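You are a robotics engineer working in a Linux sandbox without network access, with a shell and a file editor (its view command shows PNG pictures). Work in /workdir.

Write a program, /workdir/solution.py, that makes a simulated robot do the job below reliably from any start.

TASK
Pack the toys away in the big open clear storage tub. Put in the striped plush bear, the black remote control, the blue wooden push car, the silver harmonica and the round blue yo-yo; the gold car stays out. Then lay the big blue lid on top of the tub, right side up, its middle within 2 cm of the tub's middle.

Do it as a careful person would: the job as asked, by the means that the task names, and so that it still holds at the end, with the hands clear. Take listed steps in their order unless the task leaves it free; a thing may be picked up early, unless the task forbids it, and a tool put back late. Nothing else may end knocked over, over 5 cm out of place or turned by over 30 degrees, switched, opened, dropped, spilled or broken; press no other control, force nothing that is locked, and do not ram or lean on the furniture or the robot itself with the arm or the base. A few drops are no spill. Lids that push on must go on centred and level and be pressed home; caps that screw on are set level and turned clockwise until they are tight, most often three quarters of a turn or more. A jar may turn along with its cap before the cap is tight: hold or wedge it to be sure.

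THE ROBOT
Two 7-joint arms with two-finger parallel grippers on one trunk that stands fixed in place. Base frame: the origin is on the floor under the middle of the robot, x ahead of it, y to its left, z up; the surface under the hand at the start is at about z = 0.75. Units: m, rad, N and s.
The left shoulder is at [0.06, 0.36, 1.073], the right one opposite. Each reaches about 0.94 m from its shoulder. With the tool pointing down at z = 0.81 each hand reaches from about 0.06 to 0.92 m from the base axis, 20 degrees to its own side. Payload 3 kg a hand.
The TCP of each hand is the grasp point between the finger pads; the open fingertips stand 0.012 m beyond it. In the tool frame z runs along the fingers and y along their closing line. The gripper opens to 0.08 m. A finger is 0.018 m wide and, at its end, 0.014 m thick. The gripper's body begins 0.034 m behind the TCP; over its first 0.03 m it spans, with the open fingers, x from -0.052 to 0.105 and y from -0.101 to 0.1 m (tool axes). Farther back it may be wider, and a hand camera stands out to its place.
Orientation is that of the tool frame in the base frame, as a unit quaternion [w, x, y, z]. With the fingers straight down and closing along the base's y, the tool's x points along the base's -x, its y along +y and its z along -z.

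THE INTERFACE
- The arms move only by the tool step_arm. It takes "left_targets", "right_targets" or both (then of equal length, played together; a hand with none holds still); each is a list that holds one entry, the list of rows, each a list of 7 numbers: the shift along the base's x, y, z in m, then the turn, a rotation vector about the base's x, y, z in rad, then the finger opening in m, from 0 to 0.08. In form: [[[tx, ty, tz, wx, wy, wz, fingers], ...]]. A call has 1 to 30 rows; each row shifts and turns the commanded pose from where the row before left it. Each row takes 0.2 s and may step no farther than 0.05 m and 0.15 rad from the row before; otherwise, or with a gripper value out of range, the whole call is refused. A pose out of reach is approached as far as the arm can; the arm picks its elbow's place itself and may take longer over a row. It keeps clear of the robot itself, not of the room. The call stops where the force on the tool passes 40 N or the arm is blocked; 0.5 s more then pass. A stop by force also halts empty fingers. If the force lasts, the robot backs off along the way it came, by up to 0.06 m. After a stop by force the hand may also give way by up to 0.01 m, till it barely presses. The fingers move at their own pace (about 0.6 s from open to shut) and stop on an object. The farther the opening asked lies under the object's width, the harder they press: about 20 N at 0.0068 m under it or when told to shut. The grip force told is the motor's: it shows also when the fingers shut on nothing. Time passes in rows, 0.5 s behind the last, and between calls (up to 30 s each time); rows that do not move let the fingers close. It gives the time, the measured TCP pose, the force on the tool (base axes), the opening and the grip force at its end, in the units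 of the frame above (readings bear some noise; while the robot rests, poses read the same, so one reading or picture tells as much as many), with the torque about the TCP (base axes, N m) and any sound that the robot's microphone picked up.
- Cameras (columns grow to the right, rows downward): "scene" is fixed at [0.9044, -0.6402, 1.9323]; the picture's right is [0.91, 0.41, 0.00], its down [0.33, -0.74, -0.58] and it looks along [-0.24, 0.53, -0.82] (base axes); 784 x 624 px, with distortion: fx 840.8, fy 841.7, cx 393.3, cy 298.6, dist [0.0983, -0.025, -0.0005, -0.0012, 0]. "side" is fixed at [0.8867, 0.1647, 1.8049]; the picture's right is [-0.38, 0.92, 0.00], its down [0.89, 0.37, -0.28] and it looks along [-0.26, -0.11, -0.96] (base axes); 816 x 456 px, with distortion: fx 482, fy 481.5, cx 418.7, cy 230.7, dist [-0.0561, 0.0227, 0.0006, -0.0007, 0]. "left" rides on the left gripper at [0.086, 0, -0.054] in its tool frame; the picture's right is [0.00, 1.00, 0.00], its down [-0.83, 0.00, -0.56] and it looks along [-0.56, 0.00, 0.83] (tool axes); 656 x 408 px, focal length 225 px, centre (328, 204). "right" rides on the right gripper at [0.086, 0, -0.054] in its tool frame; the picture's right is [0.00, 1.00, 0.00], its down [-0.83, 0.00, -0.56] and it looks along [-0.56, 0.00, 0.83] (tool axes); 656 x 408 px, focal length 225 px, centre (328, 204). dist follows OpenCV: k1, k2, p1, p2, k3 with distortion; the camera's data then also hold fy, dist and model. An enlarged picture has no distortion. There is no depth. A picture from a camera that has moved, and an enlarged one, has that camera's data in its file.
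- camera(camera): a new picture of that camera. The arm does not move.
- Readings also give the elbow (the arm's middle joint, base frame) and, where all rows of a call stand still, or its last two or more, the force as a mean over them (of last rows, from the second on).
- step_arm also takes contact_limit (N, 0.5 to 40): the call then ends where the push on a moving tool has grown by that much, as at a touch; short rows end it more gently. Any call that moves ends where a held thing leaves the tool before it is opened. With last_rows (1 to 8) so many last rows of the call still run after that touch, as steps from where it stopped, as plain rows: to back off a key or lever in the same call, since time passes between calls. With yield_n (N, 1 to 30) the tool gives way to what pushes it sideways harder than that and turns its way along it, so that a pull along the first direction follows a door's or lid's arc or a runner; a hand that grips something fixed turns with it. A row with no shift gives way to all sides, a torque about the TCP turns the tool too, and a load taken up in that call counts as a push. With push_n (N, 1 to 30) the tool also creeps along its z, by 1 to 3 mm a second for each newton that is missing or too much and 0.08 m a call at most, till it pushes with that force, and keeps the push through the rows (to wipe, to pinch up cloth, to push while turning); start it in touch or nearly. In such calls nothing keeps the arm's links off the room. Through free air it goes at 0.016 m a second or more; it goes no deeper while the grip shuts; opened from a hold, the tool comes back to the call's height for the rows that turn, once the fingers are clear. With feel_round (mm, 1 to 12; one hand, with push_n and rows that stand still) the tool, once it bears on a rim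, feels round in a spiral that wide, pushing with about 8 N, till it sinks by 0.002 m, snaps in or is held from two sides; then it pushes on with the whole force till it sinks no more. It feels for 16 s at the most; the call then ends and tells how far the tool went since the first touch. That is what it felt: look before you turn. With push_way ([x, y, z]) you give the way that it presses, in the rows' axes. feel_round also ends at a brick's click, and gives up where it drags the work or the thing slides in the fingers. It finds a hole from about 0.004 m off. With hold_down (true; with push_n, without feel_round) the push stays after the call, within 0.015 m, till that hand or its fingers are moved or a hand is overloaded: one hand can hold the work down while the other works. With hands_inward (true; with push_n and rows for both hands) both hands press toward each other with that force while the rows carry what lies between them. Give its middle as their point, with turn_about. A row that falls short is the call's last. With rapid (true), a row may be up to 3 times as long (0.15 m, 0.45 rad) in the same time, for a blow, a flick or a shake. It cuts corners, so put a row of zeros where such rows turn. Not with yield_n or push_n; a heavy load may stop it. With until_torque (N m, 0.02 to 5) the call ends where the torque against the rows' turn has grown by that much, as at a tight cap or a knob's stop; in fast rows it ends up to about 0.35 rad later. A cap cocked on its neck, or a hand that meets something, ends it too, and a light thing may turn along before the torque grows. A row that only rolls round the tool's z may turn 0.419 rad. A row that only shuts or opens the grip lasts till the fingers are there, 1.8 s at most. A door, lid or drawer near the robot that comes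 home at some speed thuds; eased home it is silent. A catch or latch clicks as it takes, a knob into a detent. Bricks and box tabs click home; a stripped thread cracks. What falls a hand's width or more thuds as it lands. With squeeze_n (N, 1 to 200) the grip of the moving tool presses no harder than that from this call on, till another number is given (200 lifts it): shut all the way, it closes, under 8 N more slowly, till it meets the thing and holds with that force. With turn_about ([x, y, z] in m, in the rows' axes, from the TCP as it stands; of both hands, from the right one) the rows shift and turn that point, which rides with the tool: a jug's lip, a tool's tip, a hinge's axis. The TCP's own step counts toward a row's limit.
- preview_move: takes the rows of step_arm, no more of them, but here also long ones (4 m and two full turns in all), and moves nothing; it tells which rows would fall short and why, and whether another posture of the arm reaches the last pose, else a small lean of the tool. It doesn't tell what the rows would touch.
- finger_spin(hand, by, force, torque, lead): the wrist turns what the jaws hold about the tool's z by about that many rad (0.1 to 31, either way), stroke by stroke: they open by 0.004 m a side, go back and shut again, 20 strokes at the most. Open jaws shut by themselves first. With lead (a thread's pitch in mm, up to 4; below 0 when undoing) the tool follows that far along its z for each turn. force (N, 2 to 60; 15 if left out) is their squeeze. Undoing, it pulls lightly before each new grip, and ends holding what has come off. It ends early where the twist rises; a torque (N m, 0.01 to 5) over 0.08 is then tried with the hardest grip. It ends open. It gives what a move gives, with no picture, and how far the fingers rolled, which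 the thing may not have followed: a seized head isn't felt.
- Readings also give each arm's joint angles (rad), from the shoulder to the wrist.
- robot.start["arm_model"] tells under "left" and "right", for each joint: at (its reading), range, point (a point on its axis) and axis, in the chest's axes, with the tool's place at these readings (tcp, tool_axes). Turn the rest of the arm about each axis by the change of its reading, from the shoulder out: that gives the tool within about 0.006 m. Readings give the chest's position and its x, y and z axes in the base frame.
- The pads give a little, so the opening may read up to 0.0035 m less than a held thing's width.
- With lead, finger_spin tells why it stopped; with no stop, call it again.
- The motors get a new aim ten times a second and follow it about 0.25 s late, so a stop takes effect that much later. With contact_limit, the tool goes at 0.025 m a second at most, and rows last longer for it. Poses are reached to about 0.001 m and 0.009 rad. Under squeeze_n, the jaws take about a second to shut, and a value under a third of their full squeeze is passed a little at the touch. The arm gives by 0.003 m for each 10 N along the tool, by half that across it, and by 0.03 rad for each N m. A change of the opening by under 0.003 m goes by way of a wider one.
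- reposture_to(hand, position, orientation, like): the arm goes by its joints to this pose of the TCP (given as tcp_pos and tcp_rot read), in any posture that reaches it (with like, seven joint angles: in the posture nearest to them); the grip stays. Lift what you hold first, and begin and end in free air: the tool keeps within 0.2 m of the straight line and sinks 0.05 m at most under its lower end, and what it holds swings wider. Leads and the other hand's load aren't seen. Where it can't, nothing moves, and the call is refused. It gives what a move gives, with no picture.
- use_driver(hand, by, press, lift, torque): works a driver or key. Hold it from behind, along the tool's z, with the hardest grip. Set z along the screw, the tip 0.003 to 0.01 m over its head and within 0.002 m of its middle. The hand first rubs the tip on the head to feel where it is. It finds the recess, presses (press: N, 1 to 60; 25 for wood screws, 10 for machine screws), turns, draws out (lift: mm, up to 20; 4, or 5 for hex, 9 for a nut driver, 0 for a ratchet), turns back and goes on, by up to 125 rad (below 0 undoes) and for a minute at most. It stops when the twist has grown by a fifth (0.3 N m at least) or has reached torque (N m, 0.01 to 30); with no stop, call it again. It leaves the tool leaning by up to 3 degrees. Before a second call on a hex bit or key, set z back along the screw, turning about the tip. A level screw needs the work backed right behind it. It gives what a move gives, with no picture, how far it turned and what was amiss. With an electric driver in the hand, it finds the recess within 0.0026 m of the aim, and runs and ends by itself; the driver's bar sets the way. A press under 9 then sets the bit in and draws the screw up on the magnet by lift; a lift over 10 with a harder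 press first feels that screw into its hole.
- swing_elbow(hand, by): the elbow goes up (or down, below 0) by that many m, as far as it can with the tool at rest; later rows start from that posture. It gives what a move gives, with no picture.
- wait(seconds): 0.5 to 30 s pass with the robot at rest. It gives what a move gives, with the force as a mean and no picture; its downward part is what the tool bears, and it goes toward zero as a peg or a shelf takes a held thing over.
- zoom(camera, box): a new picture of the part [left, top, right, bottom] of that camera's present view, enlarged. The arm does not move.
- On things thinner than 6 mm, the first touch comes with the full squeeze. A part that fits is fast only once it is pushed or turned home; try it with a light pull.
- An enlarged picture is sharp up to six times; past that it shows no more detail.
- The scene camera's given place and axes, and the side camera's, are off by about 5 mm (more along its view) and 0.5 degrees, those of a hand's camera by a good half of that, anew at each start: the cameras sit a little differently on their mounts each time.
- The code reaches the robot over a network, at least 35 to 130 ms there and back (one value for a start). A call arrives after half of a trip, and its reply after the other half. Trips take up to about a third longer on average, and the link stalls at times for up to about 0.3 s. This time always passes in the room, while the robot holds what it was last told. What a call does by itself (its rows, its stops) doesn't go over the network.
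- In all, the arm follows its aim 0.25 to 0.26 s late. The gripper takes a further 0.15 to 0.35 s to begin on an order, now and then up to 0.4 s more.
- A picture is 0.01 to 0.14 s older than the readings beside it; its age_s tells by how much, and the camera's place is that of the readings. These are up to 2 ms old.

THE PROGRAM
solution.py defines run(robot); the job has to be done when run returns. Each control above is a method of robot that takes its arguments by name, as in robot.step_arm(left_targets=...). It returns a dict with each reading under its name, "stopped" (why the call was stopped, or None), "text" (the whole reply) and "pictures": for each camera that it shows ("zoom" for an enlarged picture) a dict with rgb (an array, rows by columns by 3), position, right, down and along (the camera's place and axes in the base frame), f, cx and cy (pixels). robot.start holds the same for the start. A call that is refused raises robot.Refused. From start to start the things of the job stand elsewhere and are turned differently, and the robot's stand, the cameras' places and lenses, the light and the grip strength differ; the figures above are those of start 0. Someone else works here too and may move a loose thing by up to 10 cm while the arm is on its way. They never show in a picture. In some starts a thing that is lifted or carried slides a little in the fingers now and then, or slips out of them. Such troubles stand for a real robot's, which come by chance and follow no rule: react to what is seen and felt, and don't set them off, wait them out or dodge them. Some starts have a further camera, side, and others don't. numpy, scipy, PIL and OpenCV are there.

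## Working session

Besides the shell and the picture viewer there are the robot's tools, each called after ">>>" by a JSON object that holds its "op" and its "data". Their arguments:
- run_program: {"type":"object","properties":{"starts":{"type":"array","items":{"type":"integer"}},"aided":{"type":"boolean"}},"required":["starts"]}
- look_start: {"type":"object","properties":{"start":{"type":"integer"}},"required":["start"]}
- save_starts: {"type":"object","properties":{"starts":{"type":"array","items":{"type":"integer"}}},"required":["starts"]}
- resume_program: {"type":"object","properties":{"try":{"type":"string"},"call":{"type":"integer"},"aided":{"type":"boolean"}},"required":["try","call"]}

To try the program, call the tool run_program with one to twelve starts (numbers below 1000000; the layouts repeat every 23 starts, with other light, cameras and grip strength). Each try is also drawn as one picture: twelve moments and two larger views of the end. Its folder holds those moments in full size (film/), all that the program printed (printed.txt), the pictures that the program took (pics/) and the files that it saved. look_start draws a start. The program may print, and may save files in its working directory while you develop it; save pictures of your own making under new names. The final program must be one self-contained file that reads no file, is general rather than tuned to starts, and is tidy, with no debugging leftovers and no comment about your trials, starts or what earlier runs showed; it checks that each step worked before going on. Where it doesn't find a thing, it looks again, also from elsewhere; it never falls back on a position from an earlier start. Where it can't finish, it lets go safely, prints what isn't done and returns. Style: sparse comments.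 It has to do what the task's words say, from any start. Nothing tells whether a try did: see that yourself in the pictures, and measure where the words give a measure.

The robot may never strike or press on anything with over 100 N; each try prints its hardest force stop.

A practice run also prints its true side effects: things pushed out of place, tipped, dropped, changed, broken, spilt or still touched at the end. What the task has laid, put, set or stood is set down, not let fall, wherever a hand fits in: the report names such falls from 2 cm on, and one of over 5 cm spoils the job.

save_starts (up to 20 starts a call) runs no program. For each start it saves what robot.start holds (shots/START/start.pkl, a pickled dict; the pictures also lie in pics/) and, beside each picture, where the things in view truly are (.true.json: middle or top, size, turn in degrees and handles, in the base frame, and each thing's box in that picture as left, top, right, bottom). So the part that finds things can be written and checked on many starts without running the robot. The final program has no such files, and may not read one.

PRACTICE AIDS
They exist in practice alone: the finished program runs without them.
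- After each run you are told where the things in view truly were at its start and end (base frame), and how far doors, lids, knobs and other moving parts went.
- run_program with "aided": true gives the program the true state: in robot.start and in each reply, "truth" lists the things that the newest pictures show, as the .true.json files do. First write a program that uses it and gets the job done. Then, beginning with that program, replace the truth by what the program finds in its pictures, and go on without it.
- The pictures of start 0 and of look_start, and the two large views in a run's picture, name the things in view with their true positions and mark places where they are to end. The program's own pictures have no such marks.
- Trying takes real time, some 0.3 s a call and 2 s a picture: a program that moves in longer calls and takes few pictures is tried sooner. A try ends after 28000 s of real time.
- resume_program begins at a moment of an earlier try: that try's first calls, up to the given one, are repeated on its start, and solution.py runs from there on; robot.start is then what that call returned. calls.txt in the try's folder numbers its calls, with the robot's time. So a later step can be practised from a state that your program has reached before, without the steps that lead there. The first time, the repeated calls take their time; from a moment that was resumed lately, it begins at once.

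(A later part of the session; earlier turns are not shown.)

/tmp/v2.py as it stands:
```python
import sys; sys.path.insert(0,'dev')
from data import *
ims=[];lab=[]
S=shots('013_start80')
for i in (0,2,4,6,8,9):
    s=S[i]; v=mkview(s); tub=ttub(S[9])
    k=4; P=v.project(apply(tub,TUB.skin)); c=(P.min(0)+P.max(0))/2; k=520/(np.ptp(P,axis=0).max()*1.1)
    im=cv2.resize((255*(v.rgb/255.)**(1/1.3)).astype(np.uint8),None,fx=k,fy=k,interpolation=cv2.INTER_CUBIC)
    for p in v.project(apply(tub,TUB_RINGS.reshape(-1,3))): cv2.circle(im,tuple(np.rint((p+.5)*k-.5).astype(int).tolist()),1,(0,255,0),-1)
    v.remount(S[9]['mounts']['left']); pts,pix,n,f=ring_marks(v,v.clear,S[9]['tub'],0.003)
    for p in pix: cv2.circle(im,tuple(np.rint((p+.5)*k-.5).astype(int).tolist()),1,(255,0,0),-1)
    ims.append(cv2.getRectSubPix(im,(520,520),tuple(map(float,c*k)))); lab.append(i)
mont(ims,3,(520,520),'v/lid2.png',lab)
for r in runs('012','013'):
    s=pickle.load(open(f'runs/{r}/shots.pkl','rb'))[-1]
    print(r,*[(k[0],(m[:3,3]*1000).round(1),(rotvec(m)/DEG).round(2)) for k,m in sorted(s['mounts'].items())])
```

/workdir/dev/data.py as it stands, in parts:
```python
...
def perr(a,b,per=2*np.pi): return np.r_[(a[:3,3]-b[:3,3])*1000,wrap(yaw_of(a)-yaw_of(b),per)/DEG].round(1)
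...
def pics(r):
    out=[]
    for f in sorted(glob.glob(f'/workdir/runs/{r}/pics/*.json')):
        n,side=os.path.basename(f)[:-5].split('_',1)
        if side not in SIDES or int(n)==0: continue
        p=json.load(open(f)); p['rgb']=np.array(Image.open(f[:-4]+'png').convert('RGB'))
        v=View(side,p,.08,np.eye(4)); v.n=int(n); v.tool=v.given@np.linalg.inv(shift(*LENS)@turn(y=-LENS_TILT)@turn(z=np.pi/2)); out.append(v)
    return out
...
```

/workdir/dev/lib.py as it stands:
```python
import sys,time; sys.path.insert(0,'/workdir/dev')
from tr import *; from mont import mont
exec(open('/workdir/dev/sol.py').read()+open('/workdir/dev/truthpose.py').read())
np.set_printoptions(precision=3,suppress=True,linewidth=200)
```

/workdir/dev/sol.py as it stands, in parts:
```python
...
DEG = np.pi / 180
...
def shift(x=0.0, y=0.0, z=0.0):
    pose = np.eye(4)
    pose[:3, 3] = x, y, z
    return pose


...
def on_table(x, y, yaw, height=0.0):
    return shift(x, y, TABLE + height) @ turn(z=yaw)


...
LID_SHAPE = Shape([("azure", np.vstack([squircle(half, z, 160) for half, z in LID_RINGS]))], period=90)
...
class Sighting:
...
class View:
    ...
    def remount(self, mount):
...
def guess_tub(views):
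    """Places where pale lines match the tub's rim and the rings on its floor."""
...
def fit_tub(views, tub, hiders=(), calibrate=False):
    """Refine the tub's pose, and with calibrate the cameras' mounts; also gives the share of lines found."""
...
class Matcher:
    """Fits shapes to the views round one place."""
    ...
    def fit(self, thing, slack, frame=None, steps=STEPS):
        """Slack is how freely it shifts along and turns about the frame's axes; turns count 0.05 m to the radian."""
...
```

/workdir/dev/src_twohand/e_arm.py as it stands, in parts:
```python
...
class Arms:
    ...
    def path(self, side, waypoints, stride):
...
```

View /workdir/runs/037_start304/film.png

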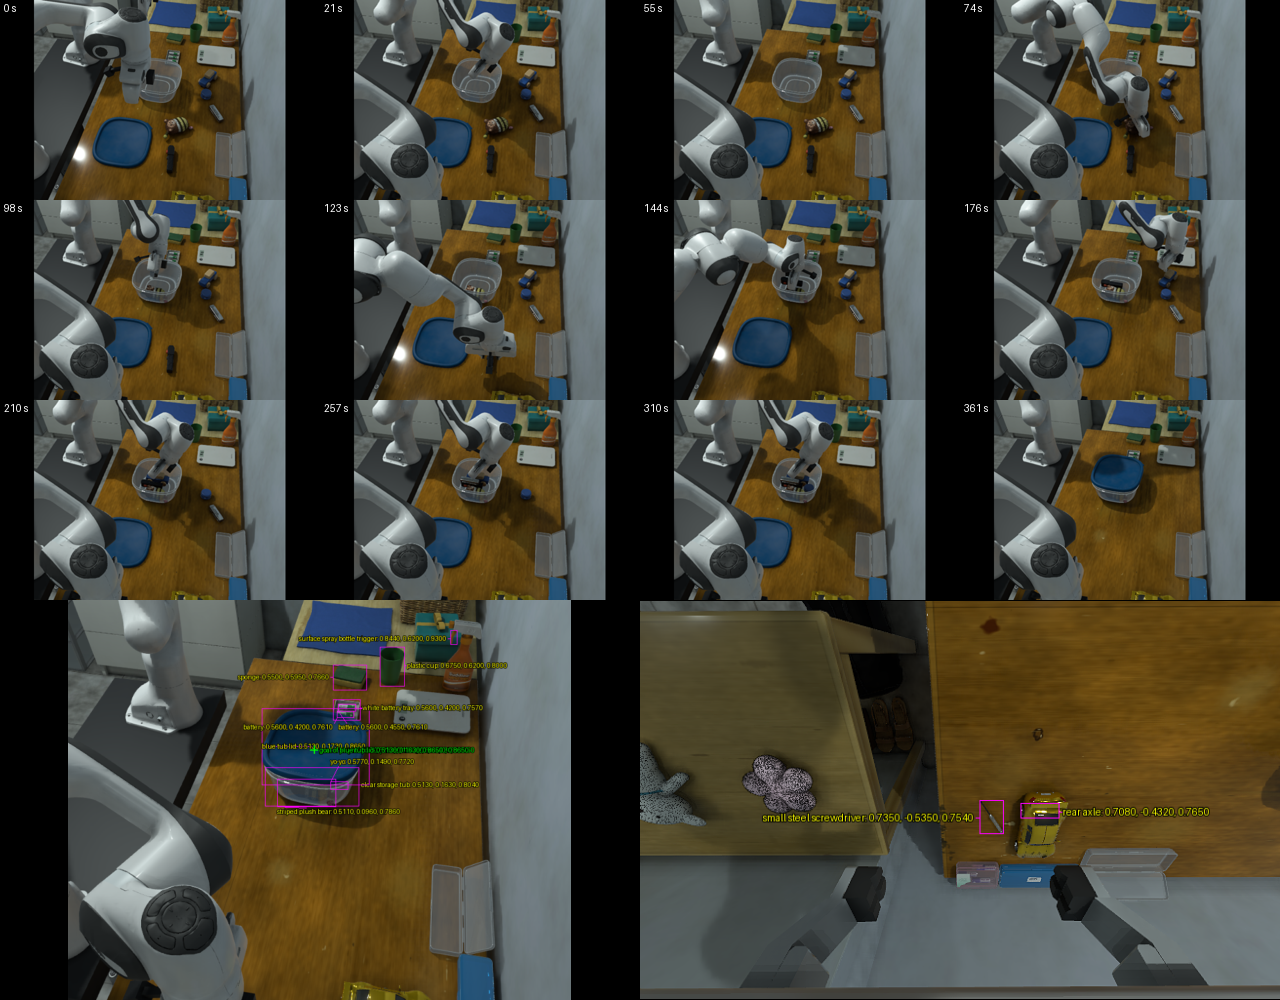

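```bash
cd /workdir; cat > /tmp/d.py <<'E'
import sys; sys.path.insert(0,'/workdir/dev')
from data import *
T={'304':(.513,.163,-4),'308':(.452,.131,-90),'305':(.471,.226,-83)}
for r,(x,y,yaw) in T.items():
    P=pics('037_start'+r); true=on_table(x,y,yaw*DEG)
    tub,mounts,_=fit_tub(P[8:12]+P[:8],true,calibrate=True)
    for v in P[12:]: v.remount(mounts[v.side])
    tub,_,sh=fit_tub(P[-10:-8],true); print(r,'inspect',perr(tub,true,np.pi/2),sh)
    for v,h in zip(P[-6:-2],(.045,.03,.018,.008)):
        lid=Sighting(LID_SHAPE,shift(z=.1+h)@true); m=Matcher([v],lid); lid=m.fit(lid,(.02,.02,.003,.05,.05,.02))
        t,_,sh=fit_tub([v],tub,[lid]); print('  lid',perr(lid.pose,true,np.pi/2),'tub',perr(t,true,np.pi/2),round(sh,2),[(perr(f[0],true,np.pi/2)[:2],round(f[2],2)) for f in [fit_tub([v],g,[lid]) for g in guess_tub([v])]][:2])
E
python /tmp/d.py
```

```text
304 inspect [-0.6 -0.1  0.   0.3] 0.9705882352941176
  lid [  0.7  12.3 145.   -1.1] tub [0.3 0.5 0.  0.9] 0.79 [(array([0.4, 0.5]), np.float64(0.79)), (array([ 39., -95.]), np.float64(0.0))]
  lid [ -0.5  15.3 130.   -0.6] tub [-5.8  1.5  0.   3.1] 0.62 [(array([ 113.3, -283.3]), np.float64(0.28)), (array([ 27., -59.]), np.float64(0.0))]
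  lid [  0.2  14.6 118.   -0.9] tub [-2.5  1.4  0.   1.1] 0.69 [(array([ 19., -35.]), np.float64(0.0)), (array([-17., -31.]), np.float64(0.0))]
  lid [  0.   10.6 107.3  -0.3] tub [-4.   1.4  0.   2.1] 0.7 [(array([ 11., -27.]), np.float64(0.0)), (array([-27.6,   0.2]), np.float64(0.33))]
308 inspect [-0.5 -0.1  0.   0.2] 0.96875
  lid [  2.6   9.2 143.5  -1.4] tub [-0.2 -0.2  0.  -0.2] 0.79 [(array([-0.2, -0.2]), np.float64(0.79)), (array([-20.1, -43. ]), np.float64(0.62))]
  lid [ -2.3   8.4 129.3   1.1] tub [0.4 1.  0.  0.3] 0.48 [(array([-16., -75.]), np.float64(0.0)), (array([0.8, 1. ]), np.float64(0.46))]
  lid [ -2.5   8.4 117.3   1.1] tub [0.5 1.1 0.  0. ] 0.45 [(array([-20., -43.]), np.float64(0.0)), (array([-51.1, -28.6]), np.float64(0.46))]
  lid [ -3.1   6.  108.    1.7] tub [-6.   0.6  0.   3. ] 0.69 [(array([-37.2, -13.9]), np.float64(0.42)), (array([ -22.7, -270.7]), np.float64(0.2))]
305 inspect [-1.9 -0.6  0.   0.2] 0.9699248120300752
  lid [ -4.1  -3.  144.3   0.6] tub [-1.4 -0.8  0.   0.6] 0.83 [(array([-1.4, -0.8]), np.float64(0.83)), (array([-45.9,  52.9]), np.float64(0.42))]
  lid [ -1.3  -1.1 129.3   0.3] tub [-2.2 -1.4  0.   0.5] 0.76 [(array([-2.9, -1.5]), np.float64(0.76)), (array([-22.9,  37.3]), np.float64(0.6))]
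  lid [ -2.9  -1.2 118.    0. ] tub [-2.1 -2.5  0.   0.1] 0.54 [(array([-23.,  50.]), np.float64(0.0)), (array([21., 54.]), np.float64(0.0))]
  lid [  0.3  -9.3 107.3   2.9] tub [-4.8 -1.4  0.  -2. ] 0.72 [(array([ -1. , -26.6]), np.float64(0.41)), (array([11.2,  1. ]), np.float64(0.58))]
```

```bash
cd /workdir; cat > solution.py <<'E'
import numpy as np
def run(robot):
    r = robot.camera(camera="left")
    s = robot.wait(seconds=0.5)
    print({k: s[k] for k in ("right_tcp_pos", "right_tcp_rot", "right_width", "right_gripper_force")})
    print([t for t in r["truth"] if t["name"] in ("blue tub lid", "clear storage tub")])
    p = r["pictures"]["left"]
    d = np.array(s["right_tcp_pos"]) - p["position"]
    u, v = (p["f"] * d @ p[a] / (d @ p["along"]) + p[c] for a, c in (("right", "cx"), ("down", "cy")))
    robot.zoom(camera="left", box=[int(u - 55), int(v - 34), int(u + 55), int(v + 34)])
E
```

```text
(no output)
```

>>> {"op": "resume_program", "data": {"try": "037_start304", "call": 147, "aided": true}}

```text
start 304: the program ran to its end; ended at 342 s after 3 calls; force stops 0; side effects: toy tub/cap is still touched; picture: runs/038_start304/film.png
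truly, at the start (base frame, m): striped plush bear middle [0.647, -0.083, 0.78]; clear storage tub middle [0.513, 0.163, 0.804], turned -4.0 degrees; blue wooden push car middle [0.777, 0.265, 0.785], turned -119.0 degrees; black remote control middle [0.643, -0.251, 0.765], turned -85.0 degrees; yo-yo middle [0.774, 0.149, 0.768], turned 30.0 degrees; harmonica middle [0.83, 0.037, 0.76], turned -58.0 degrees; blue tub lid middle [0.414, -0.19, 0.757], turned -90.0 degrees; orange forward key middle [0.625, -0.22, 0.767], slid to -0.0 (shut 0.0, open 0.002); black reverse key middle [0.629, -0.25, 0.766], slid to -0.0 (shut 0.0, open 0.002); battery middle [0.56, 0.385, 0.761], turned 3.0 degrees; battery middle [0.56, 0.42, 0.761], turned 0.0 degrees; white battery tray middle [0.56, 0.42, 0.757], turned -90.0 degrees
truly, at the end (base frame, m): striped plush bear middle [0.511, 0.096, 0.786]; clear storage tub middle [0.513, 0.163, 0.804], turned -4.0 degrees; blue wooden push car middle [0.506, 0.213, 0.789], turned 175.0 degrees; black remote control middle [0.481, 0.171, 0.769], turned -3.0 degrees; yo-yo middle [0.577, 0.149, 0.772], turned -158.0 degrees; harmonica middle [0.47, 0.173, 0.796], turned 177.0 degrees; blue tub lid middle [0.512, 0.174, 0.874], turned -95.0 degrees; rear push car wheels middle [0.543, 0.21, 0.77], turned to -8.9 degrees (shut 0.0, open 360.0); front push car wheels middle [0.468, 0.216, 0.77], turned to -0.7 degrees (shut 0.0, open 360.0); battery middle [0.56, 0.385, 0.761], turned 3.0 degrees; battery middle [0.56, 0.42, 0.761], turned 0.0 degrees; white battery tray middle [0.56, 0.42, 0.757], turned -90.0 degrees; battery middle [0.56, 0.455, 0.761], turned -3.0 degrees; kitchen scale tare button middle [0.729, 0.42,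 0.769], slid to -0.0 (shut 0.0, open 0.002); sponge middle [0.55, 0.595, 0.766]; plastic cup middle [0.675, 0.62, 0.8], turned -90.0 degrees
truly, parts that move: orange forward key slides from 0 (shut) to 2 (open) mm: -0 at the start, -0 to -0 on the way, -0 at the end; black reverse key slides from 0 (shut) to 2 (open) mm: -0 at the start, -0 to -0 on the way, -0 at the end; front push car wheels turns from 0 (shut) to 360 (open) degrees: 0 at the start, -1.2 to 0 on the way, -0.7 at the end; rear axle turns from 0 (shut) to 360 (open) degrees: -0 at the start, -0 to -0 on the way, -0 at the end; kitchen scale tare button slides from 0 (shut) to 2 (open) mm: -0 at the start, -0 to -0 on the way, -0 at the end; rear push car wheels turns from 0 (shut) to 360 (open) degrees: 0 at the start, -9 to 0 on the way, -8.9 at the end; left car door turns from 0 (shut) to 60 (open) degrees: 0 at the start, 0 to 0 on the way, 0 at the end; clear pencil case lid turns from 0 (shut) to 110 (open) degrees: 134.7 at the start, 134.7 to 134.7 on the way, 134.7 at the end
{'right_tcp_pos': [0.501, 0.0523, 0.885], 'right_tcp_rot': [0.009, 0.046, 0.995, 0.089], 'right_width': 0.0121, 'right_gripper_force': 30.6}
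[{'name': 'clear storage tub', 'centre': [0.513, 0.163, 0.804], 'size': [0.241, 0.241, 0.108], 'yaw': -4.0, 'tilt': 0, 'foot_top_z': [0.75, 0.858]}, {'name': 'blue tub lid', 'centre': [0.512, 0.174, 0.873], 'size': [0.257, 0.257, 0.014], 'yaw': -95.0, 'tilt': 1, 'foot_top_z': [0.863, 0.884]}]
```

```bash
cd /workdir; cp dev/v2.py solution.py; ls runs | tail -2; ls runs/038*/pics
```

```text
037_start311
038_start304
179_left.json
179_left.png
181_zoom.json
181_zoom.png
```

```bash
cd /workdir; md5sum solution.py dev/v2.py; wc solution.py; ls; ls src dev
```

```text
83c55473e16aa0f172353ab6881d8df1  solution.py
83c55473e16aa0f172353ab6881d8df1  dev/v2.py
 1701  9562 80054 solution.py
dev
pics
runs
shots
solution.py
src
start0
v
dev:
aid1.py
aid2.py
base.py
brief.sh
build.sh
data.py
dist.py
e1.pkl
e1.py
e10.py
e11.py
e12.py
e13.py
e14.py
e15.py
e2.py
e3.py
e4.py
e5.py
e6.py
e7.py
e8.py
e9.py
ed.py
geo.py
gmm.py
labels.py
lib.py
m13.pkl
m14.pkl
mont.py
mounts.pkl
old_job.py
px.pkl
sol.py
sol_012.py
src_twohand
src_v1b
src_v1c
t_find.py
t_hand.py
t_near.py
t_pack.py
t_tub.py
tr.py
truthpose.py
v1.py
v2.py
yoyo_cases.pkl

src:
a_base.py
b_models.py
c_plan.py
d_see.py
e_arm.py
f_world.py
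g_job.py
```

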